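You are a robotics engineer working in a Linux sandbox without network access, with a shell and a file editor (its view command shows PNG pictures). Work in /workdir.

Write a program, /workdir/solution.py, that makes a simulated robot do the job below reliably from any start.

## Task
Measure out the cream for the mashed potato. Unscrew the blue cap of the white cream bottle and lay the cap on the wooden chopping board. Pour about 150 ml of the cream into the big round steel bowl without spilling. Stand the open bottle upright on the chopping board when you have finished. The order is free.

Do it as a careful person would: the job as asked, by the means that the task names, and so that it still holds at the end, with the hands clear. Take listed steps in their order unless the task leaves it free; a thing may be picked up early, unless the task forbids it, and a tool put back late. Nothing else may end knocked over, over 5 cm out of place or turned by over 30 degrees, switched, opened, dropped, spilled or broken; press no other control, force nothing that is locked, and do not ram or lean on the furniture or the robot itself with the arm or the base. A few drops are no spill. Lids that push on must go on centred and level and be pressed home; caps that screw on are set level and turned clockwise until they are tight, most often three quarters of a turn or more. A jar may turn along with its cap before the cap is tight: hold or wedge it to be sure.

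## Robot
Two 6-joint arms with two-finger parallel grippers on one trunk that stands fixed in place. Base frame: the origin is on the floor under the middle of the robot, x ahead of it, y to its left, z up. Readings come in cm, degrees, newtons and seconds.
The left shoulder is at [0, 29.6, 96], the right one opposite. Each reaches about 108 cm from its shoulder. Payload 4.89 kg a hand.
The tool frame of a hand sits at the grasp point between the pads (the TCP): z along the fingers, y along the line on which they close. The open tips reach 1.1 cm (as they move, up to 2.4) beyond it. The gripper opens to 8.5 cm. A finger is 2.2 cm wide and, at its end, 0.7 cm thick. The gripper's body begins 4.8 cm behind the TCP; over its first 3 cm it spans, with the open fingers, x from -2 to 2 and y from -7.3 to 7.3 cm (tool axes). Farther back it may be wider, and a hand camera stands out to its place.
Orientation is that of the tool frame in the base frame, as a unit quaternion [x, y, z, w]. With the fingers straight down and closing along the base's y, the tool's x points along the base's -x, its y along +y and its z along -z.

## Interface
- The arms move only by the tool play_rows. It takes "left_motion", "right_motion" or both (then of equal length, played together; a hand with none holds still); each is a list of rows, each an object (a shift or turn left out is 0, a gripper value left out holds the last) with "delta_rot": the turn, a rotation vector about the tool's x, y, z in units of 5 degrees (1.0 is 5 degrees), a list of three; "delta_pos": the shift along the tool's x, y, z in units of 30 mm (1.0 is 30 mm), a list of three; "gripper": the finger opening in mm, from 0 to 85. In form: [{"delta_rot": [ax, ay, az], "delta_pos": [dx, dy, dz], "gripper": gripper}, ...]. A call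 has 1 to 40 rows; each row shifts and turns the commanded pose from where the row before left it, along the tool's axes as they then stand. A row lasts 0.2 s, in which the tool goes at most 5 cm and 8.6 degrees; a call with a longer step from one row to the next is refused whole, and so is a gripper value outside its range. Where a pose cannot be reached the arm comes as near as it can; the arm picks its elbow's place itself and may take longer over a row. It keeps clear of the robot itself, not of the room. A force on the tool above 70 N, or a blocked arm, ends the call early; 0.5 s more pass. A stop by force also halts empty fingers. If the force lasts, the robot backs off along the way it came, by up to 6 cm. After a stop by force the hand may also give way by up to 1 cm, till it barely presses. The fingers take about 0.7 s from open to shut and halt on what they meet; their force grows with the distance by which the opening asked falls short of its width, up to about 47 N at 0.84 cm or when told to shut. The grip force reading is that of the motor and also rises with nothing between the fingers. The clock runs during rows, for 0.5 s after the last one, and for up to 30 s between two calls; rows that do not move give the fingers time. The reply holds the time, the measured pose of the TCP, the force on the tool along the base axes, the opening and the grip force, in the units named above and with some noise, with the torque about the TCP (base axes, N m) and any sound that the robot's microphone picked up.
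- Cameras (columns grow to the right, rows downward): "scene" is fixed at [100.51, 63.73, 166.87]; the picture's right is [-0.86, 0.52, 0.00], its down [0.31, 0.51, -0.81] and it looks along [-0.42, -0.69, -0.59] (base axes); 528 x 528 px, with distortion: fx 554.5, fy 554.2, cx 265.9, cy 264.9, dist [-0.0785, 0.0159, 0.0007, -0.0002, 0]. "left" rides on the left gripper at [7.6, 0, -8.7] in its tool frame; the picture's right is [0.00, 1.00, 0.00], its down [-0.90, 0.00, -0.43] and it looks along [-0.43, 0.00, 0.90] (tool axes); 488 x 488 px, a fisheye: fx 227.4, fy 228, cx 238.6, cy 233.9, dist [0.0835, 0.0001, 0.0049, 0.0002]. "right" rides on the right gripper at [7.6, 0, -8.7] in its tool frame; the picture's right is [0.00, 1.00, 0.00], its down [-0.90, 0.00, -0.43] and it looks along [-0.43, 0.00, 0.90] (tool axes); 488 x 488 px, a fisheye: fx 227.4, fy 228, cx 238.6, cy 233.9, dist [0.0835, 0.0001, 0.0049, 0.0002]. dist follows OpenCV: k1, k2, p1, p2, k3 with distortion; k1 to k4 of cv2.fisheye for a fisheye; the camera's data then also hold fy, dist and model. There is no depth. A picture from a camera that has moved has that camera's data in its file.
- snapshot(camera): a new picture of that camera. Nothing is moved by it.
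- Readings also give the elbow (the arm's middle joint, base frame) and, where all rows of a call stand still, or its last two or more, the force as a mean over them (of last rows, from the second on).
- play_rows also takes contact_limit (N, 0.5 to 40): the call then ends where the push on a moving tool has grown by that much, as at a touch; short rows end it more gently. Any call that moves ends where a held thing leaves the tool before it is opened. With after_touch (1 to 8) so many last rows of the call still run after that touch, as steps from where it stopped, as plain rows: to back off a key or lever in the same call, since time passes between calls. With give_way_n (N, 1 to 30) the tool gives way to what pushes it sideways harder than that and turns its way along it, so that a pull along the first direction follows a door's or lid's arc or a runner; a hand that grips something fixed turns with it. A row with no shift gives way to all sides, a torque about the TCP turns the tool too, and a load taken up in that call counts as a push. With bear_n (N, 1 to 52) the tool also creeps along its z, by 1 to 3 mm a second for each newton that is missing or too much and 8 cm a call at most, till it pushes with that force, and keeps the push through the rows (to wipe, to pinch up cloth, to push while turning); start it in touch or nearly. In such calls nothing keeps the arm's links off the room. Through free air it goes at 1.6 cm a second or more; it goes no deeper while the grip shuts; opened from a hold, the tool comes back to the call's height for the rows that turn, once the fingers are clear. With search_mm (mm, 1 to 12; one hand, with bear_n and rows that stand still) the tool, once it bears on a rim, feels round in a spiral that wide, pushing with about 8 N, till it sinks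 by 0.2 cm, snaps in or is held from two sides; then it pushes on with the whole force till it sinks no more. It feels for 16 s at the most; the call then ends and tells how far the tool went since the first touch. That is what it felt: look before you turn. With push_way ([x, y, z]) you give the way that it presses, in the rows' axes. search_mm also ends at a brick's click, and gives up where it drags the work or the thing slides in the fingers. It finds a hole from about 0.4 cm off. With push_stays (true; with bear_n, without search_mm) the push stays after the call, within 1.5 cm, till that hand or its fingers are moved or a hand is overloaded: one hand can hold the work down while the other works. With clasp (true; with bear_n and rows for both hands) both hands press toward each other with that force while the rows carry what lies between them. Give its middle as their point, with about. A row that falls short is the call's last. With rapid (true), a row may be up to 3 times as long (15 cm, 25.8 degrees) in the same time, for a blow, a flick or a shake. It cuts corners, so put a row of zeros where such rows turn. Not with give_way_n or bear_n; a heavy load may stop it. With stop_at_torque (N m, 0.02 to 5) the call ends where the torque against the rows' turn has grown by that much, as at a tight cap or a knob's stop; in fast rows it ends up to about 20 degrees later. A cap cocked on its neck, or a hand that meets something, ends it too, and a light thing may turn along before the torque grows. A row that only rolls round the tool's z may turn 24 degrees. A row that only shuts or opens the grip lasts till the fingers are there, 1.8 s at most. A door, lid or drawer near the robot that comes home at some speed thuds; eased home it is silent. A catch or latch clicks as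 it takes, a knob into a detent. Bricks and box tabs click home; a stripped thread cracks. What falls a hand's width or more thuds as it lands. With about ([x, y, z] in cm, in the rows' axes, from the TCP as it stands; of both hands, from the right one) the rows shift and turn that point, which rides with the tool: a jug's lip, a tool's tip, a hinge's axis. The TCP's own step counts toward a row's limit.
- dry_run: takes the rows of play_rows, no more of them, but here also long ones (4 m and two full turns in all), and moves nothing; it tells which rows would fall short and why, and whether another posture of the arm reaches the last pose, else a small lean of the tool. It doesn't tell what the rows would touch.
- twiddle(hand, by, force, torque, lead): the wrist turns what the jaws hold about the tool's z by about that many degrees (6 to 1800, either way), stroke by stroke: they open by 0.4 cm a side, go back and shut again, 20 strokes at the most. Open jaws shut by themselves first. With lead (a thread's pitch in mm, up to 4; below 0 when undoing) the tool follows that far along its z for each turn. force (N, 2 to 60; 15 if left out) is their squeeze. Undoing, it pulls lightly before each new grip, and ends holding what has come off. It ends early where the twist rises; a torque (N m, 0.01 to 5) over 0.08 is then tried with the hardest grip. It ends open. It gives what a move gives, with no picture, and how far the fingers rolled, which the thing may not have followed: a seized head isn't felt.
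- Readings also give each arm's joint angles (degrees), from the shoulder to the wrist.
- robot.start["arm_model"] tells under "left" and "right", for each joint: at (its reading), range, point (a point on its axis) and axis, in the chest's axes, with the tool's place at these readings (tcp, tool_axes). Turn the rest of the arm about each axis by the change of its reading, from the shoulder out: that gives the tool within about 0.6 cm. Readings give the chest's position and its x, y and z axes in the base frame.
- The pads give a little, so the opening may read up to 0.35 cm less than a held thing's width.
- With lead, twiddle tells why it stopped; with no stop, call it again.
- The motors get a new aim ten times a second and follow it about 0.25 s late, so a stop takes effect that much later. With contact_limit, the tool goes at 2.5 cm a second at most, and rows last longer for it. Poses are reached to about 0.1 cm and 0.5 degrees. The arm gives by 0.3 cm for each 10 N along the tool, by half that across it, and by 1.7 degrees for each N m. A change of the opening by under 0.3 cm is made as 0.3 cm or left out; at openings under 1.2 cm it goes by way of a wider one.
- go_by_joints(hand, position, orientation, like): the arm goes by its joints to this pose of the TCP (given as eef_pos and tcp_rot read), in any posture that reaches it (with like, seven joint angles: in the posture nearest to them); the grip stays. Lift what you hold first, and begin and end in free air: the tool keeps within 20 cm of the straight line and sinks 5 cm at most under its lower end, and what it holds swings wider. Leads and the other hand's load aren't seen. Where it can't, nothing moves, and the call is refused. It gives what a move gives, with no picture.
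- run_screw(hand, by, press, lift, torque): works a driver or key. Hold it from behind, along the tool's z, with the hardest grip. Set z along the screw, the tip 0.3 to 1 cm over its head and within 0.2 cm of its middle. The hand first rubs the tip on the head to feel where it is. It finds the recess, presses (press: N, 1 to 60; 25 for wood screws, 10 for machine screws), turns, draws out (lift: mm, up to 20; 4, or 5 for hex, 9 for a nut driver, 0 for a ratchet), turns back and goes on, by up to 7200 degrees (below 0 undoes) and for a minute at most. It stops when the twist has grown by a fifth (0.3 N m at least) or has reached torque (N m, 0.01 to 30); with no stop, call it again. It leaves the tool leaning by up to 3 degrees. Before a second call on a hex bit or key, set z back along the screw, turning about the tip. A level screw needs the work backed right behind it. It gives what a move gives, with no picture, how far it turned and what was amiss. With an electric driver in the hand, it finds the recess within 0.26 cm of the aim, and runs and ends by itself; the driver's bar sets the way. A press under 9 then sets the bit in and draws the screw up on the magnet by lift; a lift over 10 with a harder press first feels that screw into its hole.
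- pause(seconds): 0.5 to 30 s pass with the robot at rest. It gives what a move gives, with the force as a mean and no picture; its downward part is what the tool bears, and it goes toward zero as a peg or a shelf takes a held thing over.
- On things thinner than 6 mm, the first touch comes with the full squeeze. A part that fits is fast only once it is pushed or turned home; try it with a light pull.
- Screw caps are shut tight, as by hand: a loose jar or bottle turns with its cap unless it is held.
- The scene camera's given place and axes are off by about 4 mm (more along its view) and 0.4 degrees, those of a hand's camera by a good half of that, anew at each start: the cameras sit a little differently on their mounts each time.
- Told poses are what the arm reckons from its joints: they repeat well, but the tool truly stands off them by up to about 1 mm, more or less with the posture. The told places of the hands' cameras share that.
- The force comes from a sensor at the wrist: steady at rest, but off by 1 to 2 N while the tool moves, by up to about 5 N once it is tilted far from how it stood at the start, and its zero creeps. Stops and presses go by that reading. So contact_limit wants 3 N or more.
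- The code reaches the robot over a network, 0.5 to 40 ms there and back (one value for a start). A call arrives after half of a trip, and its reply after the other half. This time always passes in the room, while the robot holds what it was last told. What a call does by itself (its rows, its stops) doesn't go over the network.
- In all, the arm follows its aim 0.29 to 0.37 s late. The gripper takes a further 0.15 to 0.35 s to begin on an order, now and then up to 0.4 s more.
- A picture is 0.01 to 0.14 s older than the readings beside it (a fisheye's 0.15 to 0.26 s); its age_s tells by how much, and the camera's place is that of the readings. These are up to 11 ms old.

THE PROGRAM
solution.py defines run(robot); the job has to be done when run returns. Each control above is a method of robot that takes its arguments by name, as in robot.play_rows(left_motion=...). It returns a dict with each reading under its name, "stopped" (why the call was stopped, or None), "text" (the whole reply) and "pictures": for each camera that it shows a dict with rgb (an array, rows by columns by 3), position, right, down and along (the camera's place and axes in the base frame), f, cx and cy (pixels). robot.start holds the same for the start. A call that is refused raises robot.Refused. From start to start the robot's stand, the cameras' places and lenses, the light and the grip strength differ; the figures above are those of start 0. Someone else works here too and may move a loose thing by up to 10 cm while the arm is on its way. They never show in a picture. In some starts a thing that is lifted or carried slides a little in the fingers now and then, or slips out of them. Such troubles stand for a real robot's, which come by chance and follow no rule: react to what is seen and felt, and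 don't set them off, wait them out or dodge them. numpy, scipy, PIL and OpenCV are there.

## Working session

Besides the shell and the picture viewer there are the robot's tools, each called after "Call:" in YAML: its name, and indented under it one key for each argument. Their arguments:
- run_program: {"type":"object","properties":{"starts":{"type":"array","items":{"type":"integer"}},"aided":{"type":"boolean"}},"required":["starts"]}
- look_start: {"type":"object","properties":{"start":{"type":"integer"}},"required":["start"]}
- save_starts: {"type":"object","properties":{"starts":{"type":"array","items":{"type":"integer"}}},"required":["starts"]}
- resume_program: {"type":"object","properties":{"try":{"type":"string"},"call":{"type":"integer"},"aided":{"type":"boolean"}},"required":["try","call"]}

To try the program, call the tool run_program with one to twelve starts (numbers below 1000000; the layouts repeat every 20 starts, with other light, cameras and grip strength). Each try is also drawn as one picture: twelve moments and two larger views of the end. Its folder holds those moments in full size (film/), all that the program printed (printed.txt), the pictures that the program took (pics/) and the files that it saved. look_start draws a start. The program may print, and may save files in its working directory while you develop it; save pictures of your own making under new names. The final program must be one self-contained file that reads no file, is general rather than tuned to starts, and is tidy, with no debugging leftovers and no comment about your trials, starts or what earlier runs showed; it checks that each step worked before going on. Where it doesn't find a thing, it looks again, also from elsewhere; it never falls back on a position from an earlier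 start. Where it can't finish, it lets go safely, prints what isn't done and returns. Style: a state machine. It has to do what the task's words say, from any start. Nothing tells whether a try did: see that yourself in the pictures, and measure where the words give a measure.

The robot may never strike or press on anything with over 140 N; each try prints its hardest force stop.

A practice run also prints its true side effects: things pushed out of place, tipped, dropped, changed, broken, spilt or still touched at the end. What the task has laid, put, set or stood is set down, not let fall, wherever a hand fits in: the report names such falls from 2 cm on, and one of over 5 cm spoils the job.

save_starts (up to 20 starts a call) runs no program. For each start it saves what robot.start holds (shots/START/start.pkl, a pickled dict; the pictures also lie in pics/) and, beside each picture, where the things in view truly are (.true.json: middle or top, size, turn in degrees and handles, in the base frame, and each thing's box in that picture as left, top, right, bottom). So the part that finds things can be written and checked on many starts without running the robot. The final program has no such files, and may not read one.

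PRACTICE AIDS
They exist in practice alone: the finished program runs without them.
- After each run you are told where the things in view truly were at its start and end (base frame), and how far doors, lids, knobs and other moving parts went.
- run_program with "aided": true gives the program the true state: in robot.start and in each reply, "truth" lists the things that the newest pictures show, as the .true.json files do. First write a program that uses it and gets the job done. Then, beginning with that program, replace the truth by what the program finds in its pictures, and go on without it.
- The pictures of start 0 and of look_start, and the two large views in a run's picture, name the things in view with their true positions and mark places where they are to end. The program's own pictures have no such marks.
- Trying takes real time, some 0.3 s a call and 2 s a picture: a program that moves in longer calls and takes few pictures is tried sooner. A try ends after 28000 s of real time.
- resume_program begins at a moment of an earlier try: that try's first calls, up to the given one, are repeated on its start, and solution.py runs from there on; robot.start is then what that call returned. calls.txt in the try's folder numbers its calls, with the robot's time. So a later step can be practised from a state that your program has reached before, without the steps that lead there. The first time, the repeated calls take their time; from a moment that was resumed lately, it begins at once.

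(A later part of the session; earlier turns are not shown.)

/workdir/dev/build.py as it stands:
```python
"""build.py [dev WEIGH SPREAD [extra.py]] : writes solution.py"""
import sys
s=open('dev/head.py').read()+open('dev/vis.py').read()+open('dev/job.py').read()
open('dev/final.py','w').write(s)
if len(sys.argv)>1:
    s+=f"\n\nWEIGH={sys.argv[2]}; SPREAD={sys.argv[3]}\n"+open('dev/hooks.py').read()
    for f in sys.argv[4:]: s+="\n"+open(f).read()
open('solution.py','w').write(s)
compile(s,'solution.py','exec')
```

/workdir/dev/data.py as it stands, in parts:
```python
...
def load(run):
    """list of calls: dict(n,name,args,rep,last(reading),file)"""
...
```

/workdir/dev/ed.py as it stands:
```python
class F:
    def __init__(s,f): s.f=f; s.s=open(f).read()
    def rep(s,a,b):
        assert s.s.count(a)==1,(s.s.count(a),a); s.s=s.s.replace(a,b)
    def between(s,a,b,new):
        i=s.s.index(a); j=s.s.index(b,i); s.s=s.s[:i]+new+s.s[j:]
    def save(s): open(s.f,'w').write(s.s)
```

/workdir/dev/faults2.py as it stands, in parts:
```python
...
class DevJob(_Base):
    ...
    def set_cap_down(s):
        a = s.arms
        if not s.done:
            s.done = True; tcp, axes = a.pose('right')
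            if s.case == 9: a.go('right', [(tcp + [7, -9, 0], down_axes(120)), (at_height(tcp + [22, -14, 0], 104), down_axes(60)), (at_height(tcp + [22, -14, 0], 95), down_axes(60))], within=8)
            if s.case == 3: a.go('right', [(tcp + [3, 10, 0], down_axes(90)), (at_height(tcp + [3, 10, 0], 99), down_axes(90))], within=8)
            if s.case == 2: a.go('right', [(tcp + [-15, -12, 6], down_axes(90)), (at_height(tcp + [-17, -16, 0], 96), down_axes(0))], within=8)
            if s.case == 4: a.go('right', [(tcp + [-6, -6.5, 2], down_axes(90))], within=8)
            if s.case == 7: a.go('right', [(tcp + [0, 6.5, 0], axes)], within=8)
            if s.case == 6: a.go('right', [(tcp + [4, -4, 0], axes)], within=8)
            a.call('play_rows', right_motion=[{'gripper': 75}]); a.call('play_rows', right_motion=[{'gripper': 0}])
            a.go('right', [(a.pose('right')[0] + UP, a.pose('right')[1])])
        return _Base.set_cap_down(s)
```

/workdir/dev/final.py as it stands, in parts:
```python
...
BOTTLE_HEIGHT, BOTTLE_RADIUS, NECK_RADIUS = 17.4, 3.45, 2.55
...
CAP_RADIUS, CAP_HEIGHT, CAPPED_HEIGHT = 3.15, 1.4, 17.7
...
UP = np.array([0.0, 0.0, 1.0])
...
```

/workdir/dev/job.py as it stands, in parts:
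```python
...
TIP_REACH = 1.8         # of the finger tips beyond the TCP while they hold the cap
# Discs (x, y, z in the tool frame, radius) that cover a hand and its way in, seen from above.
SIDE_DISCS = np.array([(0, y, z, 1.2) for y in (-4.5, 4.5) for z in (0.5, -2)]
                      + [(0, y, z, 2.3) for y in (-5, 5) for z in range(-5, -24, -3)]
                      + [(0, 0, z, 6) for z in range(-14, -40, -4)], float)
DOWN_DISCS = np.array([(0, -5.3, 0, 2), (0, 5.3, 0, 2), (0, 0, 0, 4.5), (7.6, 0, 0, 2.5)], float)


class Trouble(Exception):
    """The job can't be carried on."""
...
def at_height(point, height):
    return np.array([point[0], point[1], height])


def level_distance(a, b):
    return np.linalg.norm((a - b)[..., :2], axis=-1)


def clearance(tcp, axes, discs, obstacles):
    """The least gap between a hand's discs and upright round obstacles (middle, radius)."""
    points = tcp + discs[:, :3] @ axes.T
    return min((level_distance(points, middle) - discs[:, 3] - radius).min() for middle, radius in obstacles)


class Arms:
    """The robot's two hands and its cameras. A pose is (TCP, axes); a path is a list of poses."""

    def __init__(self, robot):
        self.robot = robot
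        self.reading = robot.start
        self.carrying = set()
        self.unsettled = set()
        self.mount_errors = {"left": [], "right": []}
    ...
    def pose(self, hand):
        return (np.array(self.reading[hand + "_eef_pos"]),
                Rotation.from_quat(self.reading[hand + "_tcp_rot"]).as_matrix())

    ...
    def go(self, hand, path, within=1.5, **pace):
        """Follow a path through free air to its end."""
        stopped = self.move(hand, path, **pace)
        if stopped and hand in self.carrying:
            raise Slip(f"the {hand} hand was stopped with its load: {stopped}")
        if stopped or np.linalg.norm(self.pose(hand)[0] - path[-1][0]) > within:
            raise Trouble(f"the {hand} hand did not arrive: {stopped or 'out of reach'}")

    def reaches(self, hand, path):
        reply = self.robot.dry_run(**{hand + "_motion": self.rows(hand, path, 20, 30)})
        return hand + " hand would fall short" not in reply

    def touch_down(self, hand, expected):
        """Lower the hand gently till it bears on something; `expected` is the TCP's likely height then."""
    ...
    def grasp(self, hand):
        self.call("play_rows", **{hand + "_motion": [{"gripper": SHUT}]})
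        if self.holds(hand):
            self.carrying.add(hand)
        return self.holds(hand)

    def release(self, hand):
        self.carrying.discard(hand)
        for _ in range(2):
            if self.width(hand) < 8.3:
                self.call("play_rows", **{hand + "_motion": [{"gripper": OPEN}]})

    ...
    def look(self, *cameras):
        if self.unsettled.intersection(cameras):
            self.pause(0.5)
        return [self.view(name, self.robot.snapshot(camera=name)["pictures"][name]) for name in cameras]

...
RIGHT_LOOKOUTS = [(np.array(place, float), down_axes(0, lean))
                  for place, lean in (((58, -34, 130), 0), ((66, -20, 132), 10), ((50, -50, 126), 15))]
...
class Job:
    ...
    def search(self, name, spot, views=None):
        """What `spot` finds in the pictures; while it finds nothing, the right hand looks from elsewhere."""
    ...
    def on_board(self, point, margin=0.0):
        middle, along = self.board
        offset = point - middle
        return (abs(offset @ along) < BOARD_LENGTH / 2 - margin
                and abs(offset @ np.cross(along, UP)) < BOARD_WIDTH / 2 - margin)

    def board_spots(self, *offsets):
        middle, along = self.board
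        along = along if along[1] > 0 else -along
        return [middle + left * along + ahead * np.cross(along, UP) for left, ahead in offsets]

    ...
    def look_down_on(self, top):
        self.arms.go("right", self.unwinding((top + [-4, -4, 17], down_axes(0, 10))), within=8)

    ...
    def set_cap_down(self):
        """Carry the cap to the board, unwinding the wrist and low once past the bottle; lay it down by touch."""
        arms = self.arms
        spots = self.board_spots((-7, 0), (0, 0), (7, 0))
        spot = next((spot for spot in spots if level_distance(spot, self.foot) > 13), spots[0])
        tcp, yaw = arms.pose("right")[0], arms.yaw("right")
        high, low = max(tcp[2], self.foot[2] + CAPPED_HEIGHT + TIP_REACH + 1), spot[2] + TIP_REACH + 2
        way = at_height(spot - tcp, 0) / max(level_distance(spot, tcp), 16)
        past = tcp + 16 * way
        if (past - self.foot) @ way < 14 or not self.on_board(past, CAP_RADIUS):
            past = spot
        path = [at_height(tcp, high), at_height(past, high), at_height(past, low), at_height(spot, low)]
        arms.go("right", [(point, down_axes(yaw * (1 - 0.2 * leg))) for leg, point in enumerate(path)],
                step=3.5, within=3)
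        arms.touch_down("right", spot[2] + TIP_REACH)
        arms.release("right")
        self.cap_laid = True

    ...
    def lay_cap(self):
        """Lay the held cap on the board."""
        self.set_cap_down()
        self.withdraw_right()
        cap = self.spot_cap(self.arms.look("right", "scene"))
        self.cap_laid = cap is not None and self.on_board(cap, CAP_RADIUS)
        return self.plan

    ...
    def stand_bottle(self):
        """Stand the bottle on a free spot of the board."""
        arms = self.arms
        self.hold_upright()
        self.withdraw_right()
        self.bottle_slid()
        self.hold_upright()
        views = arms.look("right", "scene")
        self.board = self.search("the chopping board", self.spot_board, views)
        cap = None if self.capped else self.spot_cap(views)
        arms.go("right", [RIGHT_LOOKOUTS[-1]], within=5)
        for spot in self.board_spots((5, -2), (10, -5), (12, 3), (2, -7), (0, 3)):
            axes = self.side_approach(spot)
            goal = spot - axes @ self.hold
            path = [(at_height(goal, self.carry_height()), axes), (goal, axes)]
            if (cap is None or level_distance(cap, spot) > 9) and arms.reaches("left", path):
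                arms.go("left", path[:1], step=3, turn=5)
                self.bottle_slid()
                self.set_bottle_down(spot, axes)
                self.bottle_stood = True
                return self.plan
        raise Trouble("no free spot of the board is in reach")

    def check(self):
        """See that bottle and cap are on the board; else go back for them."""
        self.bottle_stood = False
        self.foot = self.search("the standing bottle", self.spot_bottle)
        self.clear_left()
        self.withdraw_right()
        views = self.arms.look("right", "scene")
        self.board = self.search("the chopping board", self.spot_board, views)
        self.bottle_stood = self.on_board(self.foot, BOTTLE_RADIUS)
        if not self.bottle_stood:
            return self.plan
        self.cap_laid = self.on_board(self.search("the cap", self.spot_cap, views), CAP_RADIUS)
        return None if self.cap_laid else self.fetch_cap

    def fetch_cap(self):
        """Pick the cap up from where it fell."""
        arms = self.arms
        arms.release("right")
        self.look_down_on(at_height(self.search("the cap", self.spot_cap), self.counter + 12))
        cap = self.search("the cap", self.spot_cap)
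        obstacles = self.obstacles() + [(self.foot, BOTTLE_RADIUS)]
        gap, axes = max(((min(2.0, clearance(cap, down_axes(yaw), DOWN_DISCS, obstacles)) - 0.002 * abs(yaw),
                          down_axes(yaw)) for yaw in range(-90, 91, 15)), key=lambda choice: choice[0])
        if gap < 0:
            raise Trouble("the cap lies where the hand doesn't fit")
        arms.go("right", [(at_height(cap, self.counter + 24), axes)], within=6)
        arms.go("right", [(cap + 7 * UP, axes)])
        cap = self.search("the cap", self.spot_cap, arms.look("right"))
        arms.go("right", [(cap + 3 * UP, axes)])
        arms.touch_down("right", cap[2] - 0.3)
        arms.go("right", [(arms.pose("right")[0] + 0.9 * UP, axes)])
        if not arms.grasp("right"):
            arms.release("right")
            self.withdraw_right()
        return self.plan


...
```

```bash
cd /workdir && cat > /tmp/e4.py <<'EOF'
import sys; sys.path.insert(0,'dev')
from ed import F
f=F('dev/job.py')
f.rep('''DOWN_DISCS = np.array([(0, -5.3, 0, 2), (0, 5.3, 0, 2), (0, 0, 0, 4.5), (7.6, 0, 0, 2.5)], float)
''','''DOWN_DISCS = np.array([(0, y, z, radius) for y in (-5.2, 5.2) for z, radius in ((0, 1.3), (-6, 2.1), (-12, 2.1))]
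                      + [(7.6, 0, -9, 2.5), (7.6, 0, -18, 2.5), (0, 0, -10, 3.8), (0, 0, -18, 4.5)], float)
''')
f.rep('''        spots = self.board_spots((-7, 0), (0, 0), (7, 0))
        spot = next((spot for spot in spots if level_distance(spot, self.foot) > 13), spots[0])
        tcp, yaw = arms.pose("right")[0], arms.yaw("right")
''','''        spots = self.board_spots((-7, 0), (-11, 0), (7, 0), (11, 0))
        spot = next((spot for spot in spots if level_distance(spot, self.foot) > 14), spots[0])
        tcp, axes = arms.pose("right")
''')
f.rep('''        arms.go("right", [(point, down_axes(yaw * (1 - 0.2 * leg))) for leg, point in enumerate(path)],
                step=3.5, within=3)
''','''        turns = Rotation.from_rotvec(np.outer([0, -0.2, -0.4, -0.6], arms.yaw("right") * UP), degrees=True)
        arms.go("right", list(zip(path, turns.as_matrix() @ axes)), step=3.5, within=3)
''')
f.rep('''        self.cap_laid = cap is not None and self.on_board(cap, CAP_RADIUS)
''','''        self.cap_laid = cap is not None and self.on_board(cap, CAP_RADIUS / 2)
''')
f.rep('''self.spot_cap, views), CAP_RADIUS)
''','''self.spot_cap, views), CAP_RADIUS / 2)
''')
f.rep('''        arms.go("right", [RIGHT_LOOKOUTS[-1]], within=5)
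''','''        room = 9 if cap is None or self.on_board(cap, CAP_RADIUS / 2) else 15
        arms.go("right", [RIGHT_LOOKOUTS[-1]], within=5)
''')
f.rep('level_distance(cap, spot) > 9)','level_distance(cap, spot) > room)')
f.rep('self.board_spots((5, -2), (10, -5), (12, 3), (2, -7), (0, 3))','self.board_spots((5, -2), (10, -5), (12, 3), (2, -7), (0, 3), (-5, -4))')
f.between('''    def fetch_cap(self):''','''        if not arms.grasp("right"):''','''    def fetch_cap(self):
        """Pick the cap up from where it fell, with the hand turned and leaning clear of what stands near."""
        arms = self.arms
        arms.release("right")
        self.look_down_on(at_height(self.search("the cap", self.spot_cap), self.counter + 12))
        cap = self.search("the cap", self.spot_cap)
        obstacles = self.obstacles() + [(self.foot, BOTTLE_RADIUS)]
        for axes in (down_axes(yaw, lean) for lean in (0, 20, -20) for yaw in (0, 30, -30, 60, -60, 90, -90)):
            path = [(cap - back * axes[:, 2], axes) for back in (25, 8)]
            if clearance(cap, axes, DOWN_DISCS, obstacles) > 0.3 and arms.reaches("right", path):
                break
        else:
            raise Trouble("the cap lies where the hand doesn't fit")
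        arms.go("right", path)
        cap = self.search("the cap", self.spot_cap, arms.look("right"))
        arms.go("right", [(cap + 2 * UP - axes[:, 2], axes)])
        arms.touch_down("right", cap[2])
        arms.go("right", [(arms.pose("right")[0] + 0.9 * UP, axes)])
''')
f.save()
s=open('dev/faults2.py').read()
s=s.replace("(tcp + [-15, -12, 6], down_axes(90)), (at_height(tcp + [-17, -16, 0], 96), down_axes(0))","(tcp + [3, -18, 0], down_axes(90)), (at_height(tcp + [3, -18, 0], 98), down_axes(0)), (at_height(tcp + [3, -56, 0], 110), down_axes(0)), (at_height(tcp + [-4, -66, 0], 94), down_axes(0))")
open('dev/faults2.py','w').write(s)
EOF
python /tmp/e4.py; python dev/build.py dev 0 "[]" dev/faults2.py; python - <<'EOF'
import numpy as np
g={}; exec(open('/workdir/dev/final.py').read(),g)
R=g['Rotation']; UP=g['UP']; da=g['down_axes']
t=R.from_rotvec(np.outer([0,-0.2,-0.4,-0.6],170*UP),degrees=True).as_matrix()@da(170)
print(np.abs(t[3]-da(68)).max())
for name,cap,ob in [('3',[70,4.2,91.4],[((68,27,0),14.7),((73.5,-2,0),2.7),((80.8,-2.8,0),2.7)]),('7',[72,12.6,91.4],[((68,27,0),14.7),((73.5,-2,0),2.7),((80.8,-2.8,0),2.7)])]:
    ob=[(np.array(m,float),r) for m,r in ob]
    print(name,[(l,y,round(g['clearance'](np.array(cap),da(y,l),g['DOWN_DISCS'],ob),1)) for l in (0,20,-20) for y in (0,30,-30,60,-60,90,-90)])
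EOF
```

```text
2.7755575615628914e-16
3 [(0, 0, np.float64(-1.2)), (0, 30, np.float64(-2.9)), (0, -30, np.float64(-0.1)), (0, 60, np.float64(-1.1)), (0, -60, np.float64(-0.9)), (0, 90, np.float64(-1.4)), (0, -90, np.float64(-1.9)), (20, 0, np.float64(-0.4)), (20, 30, np.float64(-2.1)), (20, -30, np.float64(-0.5)), (20, 60, np.float64(-3.8)), (20, -60, np.float64(-5.0)), (20, 90, np.float64(-3.7)), (20, -90, np.float64(-7.5)), (-20, 0, np.float64(-3.6)), (-20, 30, np.float64(-2.1)), (-20, -30, np.float64(-3.6)), (-20, 60, np.float64(-1.0)), (-20, -60, np.float64(-6.2)), (-20, 90, np.float64(-2.4)), (-20, -90, np.float64(-3.7))]
7 [(0, 0, np.float64(-6.8)), (0, 30, np.float64(-6.8)), (0, -30, np.float64(-6.3)), (0, 60, np.float64(-5.0)), (0, -60, np.float64(-9.4)), (0, 90, np.float64(-4.3)), (0, -90, np.float64(-9.3)), (20, 0, np.float64(-7.6)), (20, 30, np.float64(-6.0)), (20, -30, np.float64(-8.4)), (20, 60, np.float64(-4.2)), (20, -60, np.float64(-13.3)), (20, 90, np.float64(-3.2)), (20, -90, np.float64(-13.1)), (-20, 0, np.float64(-6.0)), (-20, 30, np.float64(-7.5)), (-20, -30, np.float64(-4.8)), (-20, 60, np.float64(-8.4)), (-20, -60, np.float64(-6.1)), (-20, 90, np.float64(-10.0)), (-20, -90, np.float64(-6.1))]
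```

```bash
cd /workdir && cat > /tmp/e5.py <<'EOF'
import sys; sys.path.insert(0,'dev')
from ed import F
f=F('dev/job.py')
f.rep('''# Discs (x, y, z in the tool frame, radius) that cover a hand and its way in, seen from above.''','''# Balls (x, y, z in the tool frame, radius) that cover a hand and its way in, from the side or from above.''')
f.between('def clearance(','class Arms','''def clearance(tcp, axes, balls, obstacles):
    """The least gap between a hand's balls and upright round obstacles (middle of the top, radius)."""
    points = tcp + balls[:, :3] @ axes.T
    return min((np.maximum(level_distance(points, top) - radius, points[:, 2] - top[2]) - balls[:, 3]).min()
               for top, radius in obstacles)


''')
f.s=f.s.replace('SIDE_DISCS','SIDE_BALLS').replace('DOWN_DISCS','DOWN_BALLS')
f.rep("[(7.6, 0, -9, 2.5), (7.6, 0, -18, 2.5), (0, 0, -10, 3.8), (0, 0, -18, 4.5)]","[(7.6, 0, -9, 2.5), (7.6, 0, -14, 2.5), (0, 0, -10, 3.8), (0, 0, -16, 4.2)]")
f.rep("[(self.foot, BOTTLE_RADIUS)]","[(self.foot + BOTTLE_HEIGHT * UP, BOTTLE_RADIUS)]")
f.rep("clearance(cap, axes, DOWN_BALLS, obstacles) > 0.3","clearance(cap, axes, DOWN_BALLS, obstacles) > 0.1")
f.save()
EOF
python /tmp/e5.py; python dev/build.py dev 0 "[]" dev/faults2.py; python - <<'EOF'
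import numpy as np
g={}; exec(open('/workdir/dev/final.py').read(),g)
R=g['Rotation']; UP=g['UP']; da=g['down_axes']
for name,cap,ob in [('3',[70,4.2,91.4],[((68,27,101.8),14.7),((73.5,-2,104.6),2.7),((80.8,-2.8,104.6),2.7)])]:
    ob=[(np.array(m,float),r) for m,r in ob]
    print(name,[(l,y,float(round(g['clearance'](np.array(cap),da(y,l),g['DOWN_BALLS'],ob),1))) for l in (0,20,-20) for y in (0,30,-30,60,-60,90,-90)])
EOF
```

```text
3 [(0, 0, -1.2), (0, 30, -2.9), (0, -30, 0.2), (0, 60, -1.1), (0, -60, -0.9), (0, 90, -1.4), (0, -90, -1.9), (20, 0, -0.4), (20, 30, -2.1), (20, -30, -0.5), (20, 60, -3.8), (20, -60, -2.9), (20, 90, -2.4), (20, -90, -4.5), (-20, 0, -3.6), (-20, 30, -2.1), (-20, -30, -2.4), (-20, 60, -0.3), (-20, -60, -2.8), (-20, 90, -1.1), (-20, -90, -2.4)]
```

Call:
run_program:
  starts: [9,3,2,4,6]
  aided: true

```text
start 9: the program ran to its end; ended at 145 s after 126 calls; force stops 0; side effects: none; picture: runs/011_start9/film.png
truly, at the start (base frame, cm): cream bottle middle [60.8, -3.5, 98.7], turned 65.0 degrees; steel mixing bowl middle [63.0, 27.0, 95.9], turned 90.0 degrees; chopping board top [63.0, -29.8, 93.2], turned 90.0 degrees; cream cap middle [60.8, -3.5, 107.0], turned 65.0 degrees; end-grain chopping board middle [63.0, -29.8, 91.6], turned 87.0 degrees; salt mill head middle [68.5, -2.0, 102.2], turned to 0.0 degrees (shut 0.0, open 360.0)
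truly, at the end (base frame, cm): cream bottle middle [60.8, -25.4, 102.0], turned 53.0 degrees; steel mixing bowl middle [63.0, 27.0, 95.9], turned 90.0 degrees; chopping board top [63.0, -29.8, 93.2], turned 90.0 degrees; salt mill head middle [68.5, -2.0, 102.2], turned to 0.0 degrees (shut 0.0, open 360.0); end-grain chopping board middle [63.0, -29.8, 91.6], turned 88.0 degrees; salt mill middle [68.5, -2.0, 94.9], turned 90.0 degrees; cream cap middle [62.3, -40.4, 94.0], turned -51.0 degrees; pepper mill head middle [75.8, -2.8, 102.2], turned to 0.0 degrees (shut 0.0, open 360.0); pepper mill middle [75.8, -2.8, 94.9], turned 90.0 degrees; butter block middle [65.0, -58.2, 93.2]
truly, parts that move: salt mill head turns from 0 (shut) to 360 (open) degrees: 0 at the start, 0 to 0 on the way, 0 at the end; pepper mill head turns from 0 (shut) to 360 (open) degrees: 0 at the start, 0 to 0 on the way, 0 at the end
CASE 9
the right hand has lost what it held
All done. The bowl holds about 150 ml.
survey take_b unscre lay_ca lift_b stand_ check fetch_ lay_ca check | t 145.1 target 150.0 tilt 50.0 weights []

start 3: the program ran to its end; ended at 122 s after 97 calls; force stops 0; side effects: none; picture: runs/011_start3/film.png
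truly, at the start (base frame, cm): cream bottle middle [65.8, -3.5, 98.7], turned 65.0 degrees; steel mixing bowl middle [68.0, 27.0, 95.9], turned 90.0 degrees; chopping board top [68.0, -29.8, 93.2], turned 90.0 degrees; cream cap middle [65.8, -3.5, 107.0], turned 65.0 degrees
truly, at the end (base frame, cm): cream bottle middle [66.4, -25.2, 102.0], turned 54.0 degrees; steel mixing bowl middle [68.0, 27.0, 95.9], turned 90.0 degrees; chopping board top [68.0, -29.8, 93.2], turned 90.0 degrees; end-grain chopping board middle [68.0, -29.8, 91.6], turned 88.0 degrees; salt mill head middle [73.5, -2.0, 102.2], turned to 0.0 degrees (shut 0.0, open 360.0); salt mill middle [73.5, -2.0, 94.9], turned 90.0 degrees; pepper mill head middle [80.8, -2.8, 102.2], turned to 0.0 degrees (shut 0.0, open 360.0); pepper mill middle [80.8, -2.8, 94.9], turned 90.0 degrees; cream cap middle [68.1, 6.7, 90.7], turned -23.0 degrees
truly, parts that move: salt mill head turns from 0 (shut) to 360 (open) degrees: 0 at the start, 0 to 0 on the way, 0 at the end; pepper mill head turns from 0 (shut) to 360 (open) degrees: 0 at the start, 0 to 0 on the way, 0 at the end
CASE 3
the right hand has lost what it held
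Giving up: the cap lies where the hand doesn't fit
Not done: lay the cap on the board. The bowl holds about 150 ml.
survey take_b unscre lay_ca lift_b stand_ check fetch_ | t 122.1 target 150.0 tilt 50.0 weights []

start 2: the program ran to its end; ended at 159 s after 125 calls; force stops 0; side effects: none; picture: runs/011_start2/film.png
truly, at the start (base frame, cm): cream bottle middle [70.8, -3.5, 98.7], turned 65.0 degrees; steel mixing bowl middle [73.0, 27.0, 95.9], turned 90.0 degrees; chopping board top [73.0, -29.8, 93.2], turned 90.0 degrees; cream cap middle [70.8, -3.5, 107.0], turned 65.0 degrees; salt mill head middle [78.5, -2.0, 102.2], turned to 0.0 degrees (shut 0.0, open 360.0)
truly, at the end (base frame, cm): cream bottle middle [70.8, -24.9, 102.0], turned 55.0 degrees; steel mixing bowl middle [73.0, 27.0, 95.9], turned 90.0 degrees; chopping board top [73.0, -29.8, 93.2], turned 90.0 degrees; end-grain chopping board middle [73.0, -29.8, 91.6], turned 88.0 degrees; salt mill head middle [78.5, -2.0, 102.2], turned to 0.0 degrees (shut 0.0, open 360.0); salt mill middle [78.5, -2.0, 94.9], turned 90.0 degrees; cream cap middle [71.5, -41.3, 94.0], turned -116.0 degrees; pepper mill head middle [85.8, -2.8, 102.2], turned to 0.0 degrees (shut 0.0, open 360.0); pepper mill middle [85.8, -2.8, 94.9], turned 90.0 degrees
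truly, parts that move: salt mill head turns from 0 (shut) to 360 (open) degrees: 0 at the start, 0 to 0 on the way, 0 at the end; pepper mill head turns from 0 (shut) to 360 (open) degrees: 0 at the start, 0 to 0 on the way, 0 at the end
CASE 2
the right hand has lost what it held
All done. The bowl holds about 150 ml.
survey take_b unscre lay_ca lift_b stand_ check fetch_ lay_ca check | t 158.5 target 150.0 tilt 50.0 weights []

start 4: the program ran to its end; ended at 107 s after 88 calls; force stops 0; side effects: cream/cap tipped; picture: runs/011_start4/film.png
truly, at the start (base frame, cm): cream bottle middle [65.8, -8.5, 98.7], turned 65.0 degrees; steel mixing bowl middle [68.0, 22.0, 95.9], turned 90.0 degrees; chopping board top [68.0, -34.8, 93.2], turned 90.0 degrees; cream cap middle [65.8, -8.5, 107.0], turned 65.0 degrees
truly, at the end (base frame, cm): cream bottle middle [65.4, -29.8, 102.0], turned 53.0 degrees; steel mixing bowl middle [68.0, 22.0, 95.9], turned 90.0 degrees; chopping board top [68.0, -34.8, 93.2], turned 90.0 degrees; cream cap middle [64.4, -19.3, 94.0], turned 95.0 degrees; salt mill head middle [73.5, -7.0, 102.2], turned to 0.0 degrees (shut 0.0, open 360.0); end-grain chopping board middle [68.0, -34.8, 91.6], turned 88.0 degrees; salt mill middle [73.5, -7.0, 94.9], turned 90.0 degrees; pepper mill head middle [80.8, -7.8, 102.2], turned to 0.0 degrees (shut 0.0, open 360.0); pepper mill middle [80.8, -7.8, 94.9], turned 90.0 degrees
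truly, parts that move: salt mill head turns from 0 (shut) to 360 (open) degrees: 0 at the start, 0 to 0 on the way, 0 at the end; pepper mill head turns from 0 (shut) to 360 (open) degrees: 0 at the start, 0 to 0 on the way, 0 at the end
CASE 4
the right hand has lost what it held
All done. The bowl holds about 150 ml.
survey take_b unscre lay_ca lift_b stand_ check | t 106.7 target 150.0 tilt 50.0 weights []

start 6: the program ran to its end; ended at 129 s after 104 calls; force stops 0; side effects: cream/cap tipped; picture: runs/011_start6/film.png
truly, at the start (base frame, cm): cream bottle middle [70.8, -3.5, 98.7], turned 65.0 degrees; steel mixing bowl middle [73.0, 27.0, 95.9], turned 90.0 degrees; chopping board top [73.0, -29.8, 93.2], turned 90.0 degrees; cream cap middle [70.8, -3.5, 107.0], turned 65.0 degrees
truly, at the end (base frame, cm): cream bottle middle [71.0, -25.3, 102.0], turned 55.0 degrees; steel mixing bowl middle [73.0, 27.0, 95.9], turned 90.0 degrees; chopping board top [73.0, -29.8, 93.2], turned 90.0 degrees; end-grain chopping board middle [73.0, -29.8, 91.6], turned 88.0 degrees; cream cap middle [76.5, -8.2, 94.0], turned 36.0 degrees; salt mill head middle [78.5, -2.0, 102.2], turned to 0.0 degrees (shut 0.0, open 360.0); salt mill middle [78.5, -2.0, 94.9], turned 90.0 degrees; pepper mill head middle [85.8, -2.8, 102.2], turned to 0.0 degrees (shut 0.0, open 360.0); pepper mill middle [85.8, -2.8, 94.9], turned 90.0 degrees
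truly, parts that move: salt mill head turns from 0 (shut) to 360 (open) degrees: 0 at the start, 0 to 0 on the way, 0 at the end; pepper mill head turns from 0 (shut) to 360 (open) degrees: 0 at the start, 0 to 0 on the way, 0 at the end
CASE 6
the right hand has lost what it held
Giving up: the right hand found nothing under it
Not done: lay the cap on the board. The bowl holds about 150 ml.
survey take_b unscre lay_ca lift_b stand_ check fetch_ | t 128.6 target 150.0 tilt 50.0 weights []
```

```bash
cd /workdir && grep -A30 "STATE fetch_cap" runs/011_start6/trace.txt | cut -c1-200; python - <<'EOF'
import pickle
L=pickle.load(open('/workdir/runs/011_start6/log.pkl','rb'))
for n,k,r in L[-6:]:
    print(n,[ (a,b) for a,b in r.items() if 'reach' in a or 'short' in a or 'clear' in a], r.get('right_joint angles'))
EOF
```

```text
STATE fetch_cap 88 110.2 11:18:27
  89 110.2 snapshot right
  90 110.2 snapshot scene
    > locate_cap [76.52 -7.57 94.36] (0.02s)
  91 113.4 play_rows right [72.5, -11.51, 119.15] w 8.52 0.0 F [0.9, -0.7, 0.3] 
  92 114.4 pause 0.5
  93 114.4 snapshot right
  94 114.4 snapshot scene
    > locate_cap [76.73 -5.01 90.21] (0.01s)
  95 dry_run right hand would fall short: row 3, 4 (row 3: the arm would meet the other arm; short by 1.3 cm and 0.0 degrees; no clear posture reaches the last pose from here; it does with the tool tu
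  96 dry_run every row is in reach
  97 118.5 play_rows right [75.42, -7.31, 97.74] w 8.52 0.1 F [0.1, -0.9, 0.3] 
  98 119.6 pause 0.5
  99 119.6 snapshot right
    > locate_cap [76.61 -8.1  94.76] (0.01s)
  100 120.5 play_rows right [76.42, -8.45, 97.71] w 8.52 0.1 F [0.0, -0.8, 0.4] 
  101 122.1 play_rows right [76.52, -8.42, 96.87] w 8.52 0.1 F [0.2, -1.0, 0.7] 
  102 124.4 play_rows right [72.53, -15.05, 118.06] w 8.52 0.0 F [0.0, -0.9, 0.0] 
  103 127.5 play_rows right [58.0, -33.94, 130.01] w 8.52 0.0 F [0.6, 0.2, 0.0] 
  104 128.6 play_rows left [59.34, -19.22, 112.04] w 8.52 0.0 F [2.1, 2.6, 3.6] 
END 150 []
snapshot [] None
play_rows [] [10.9, 33.4, 0.0, 76.5, 123.6, 75.1, -47.5]
play_rows [('right hand out of reach, approached as far as the arm can', 'row 5 (row 5: the arm would meet the other arm; short by 0.4 cm and 0.0 degrees)')] [10.9, 33.9, 0.0, 77.0, 124.6, 75.1, -47.4]
play_rows [] [5.8, 20.8, 0.0, 64.9, 98.0, 74.0, -52.6]
play_rows [] [-5.9, 7.0, 0.0, 58.8, 65.7, 90.0, -5.9]
play_rows [] [-6.0, 7.0, 0.0, 58.8, 65.6, 90.0, -6.0]
```

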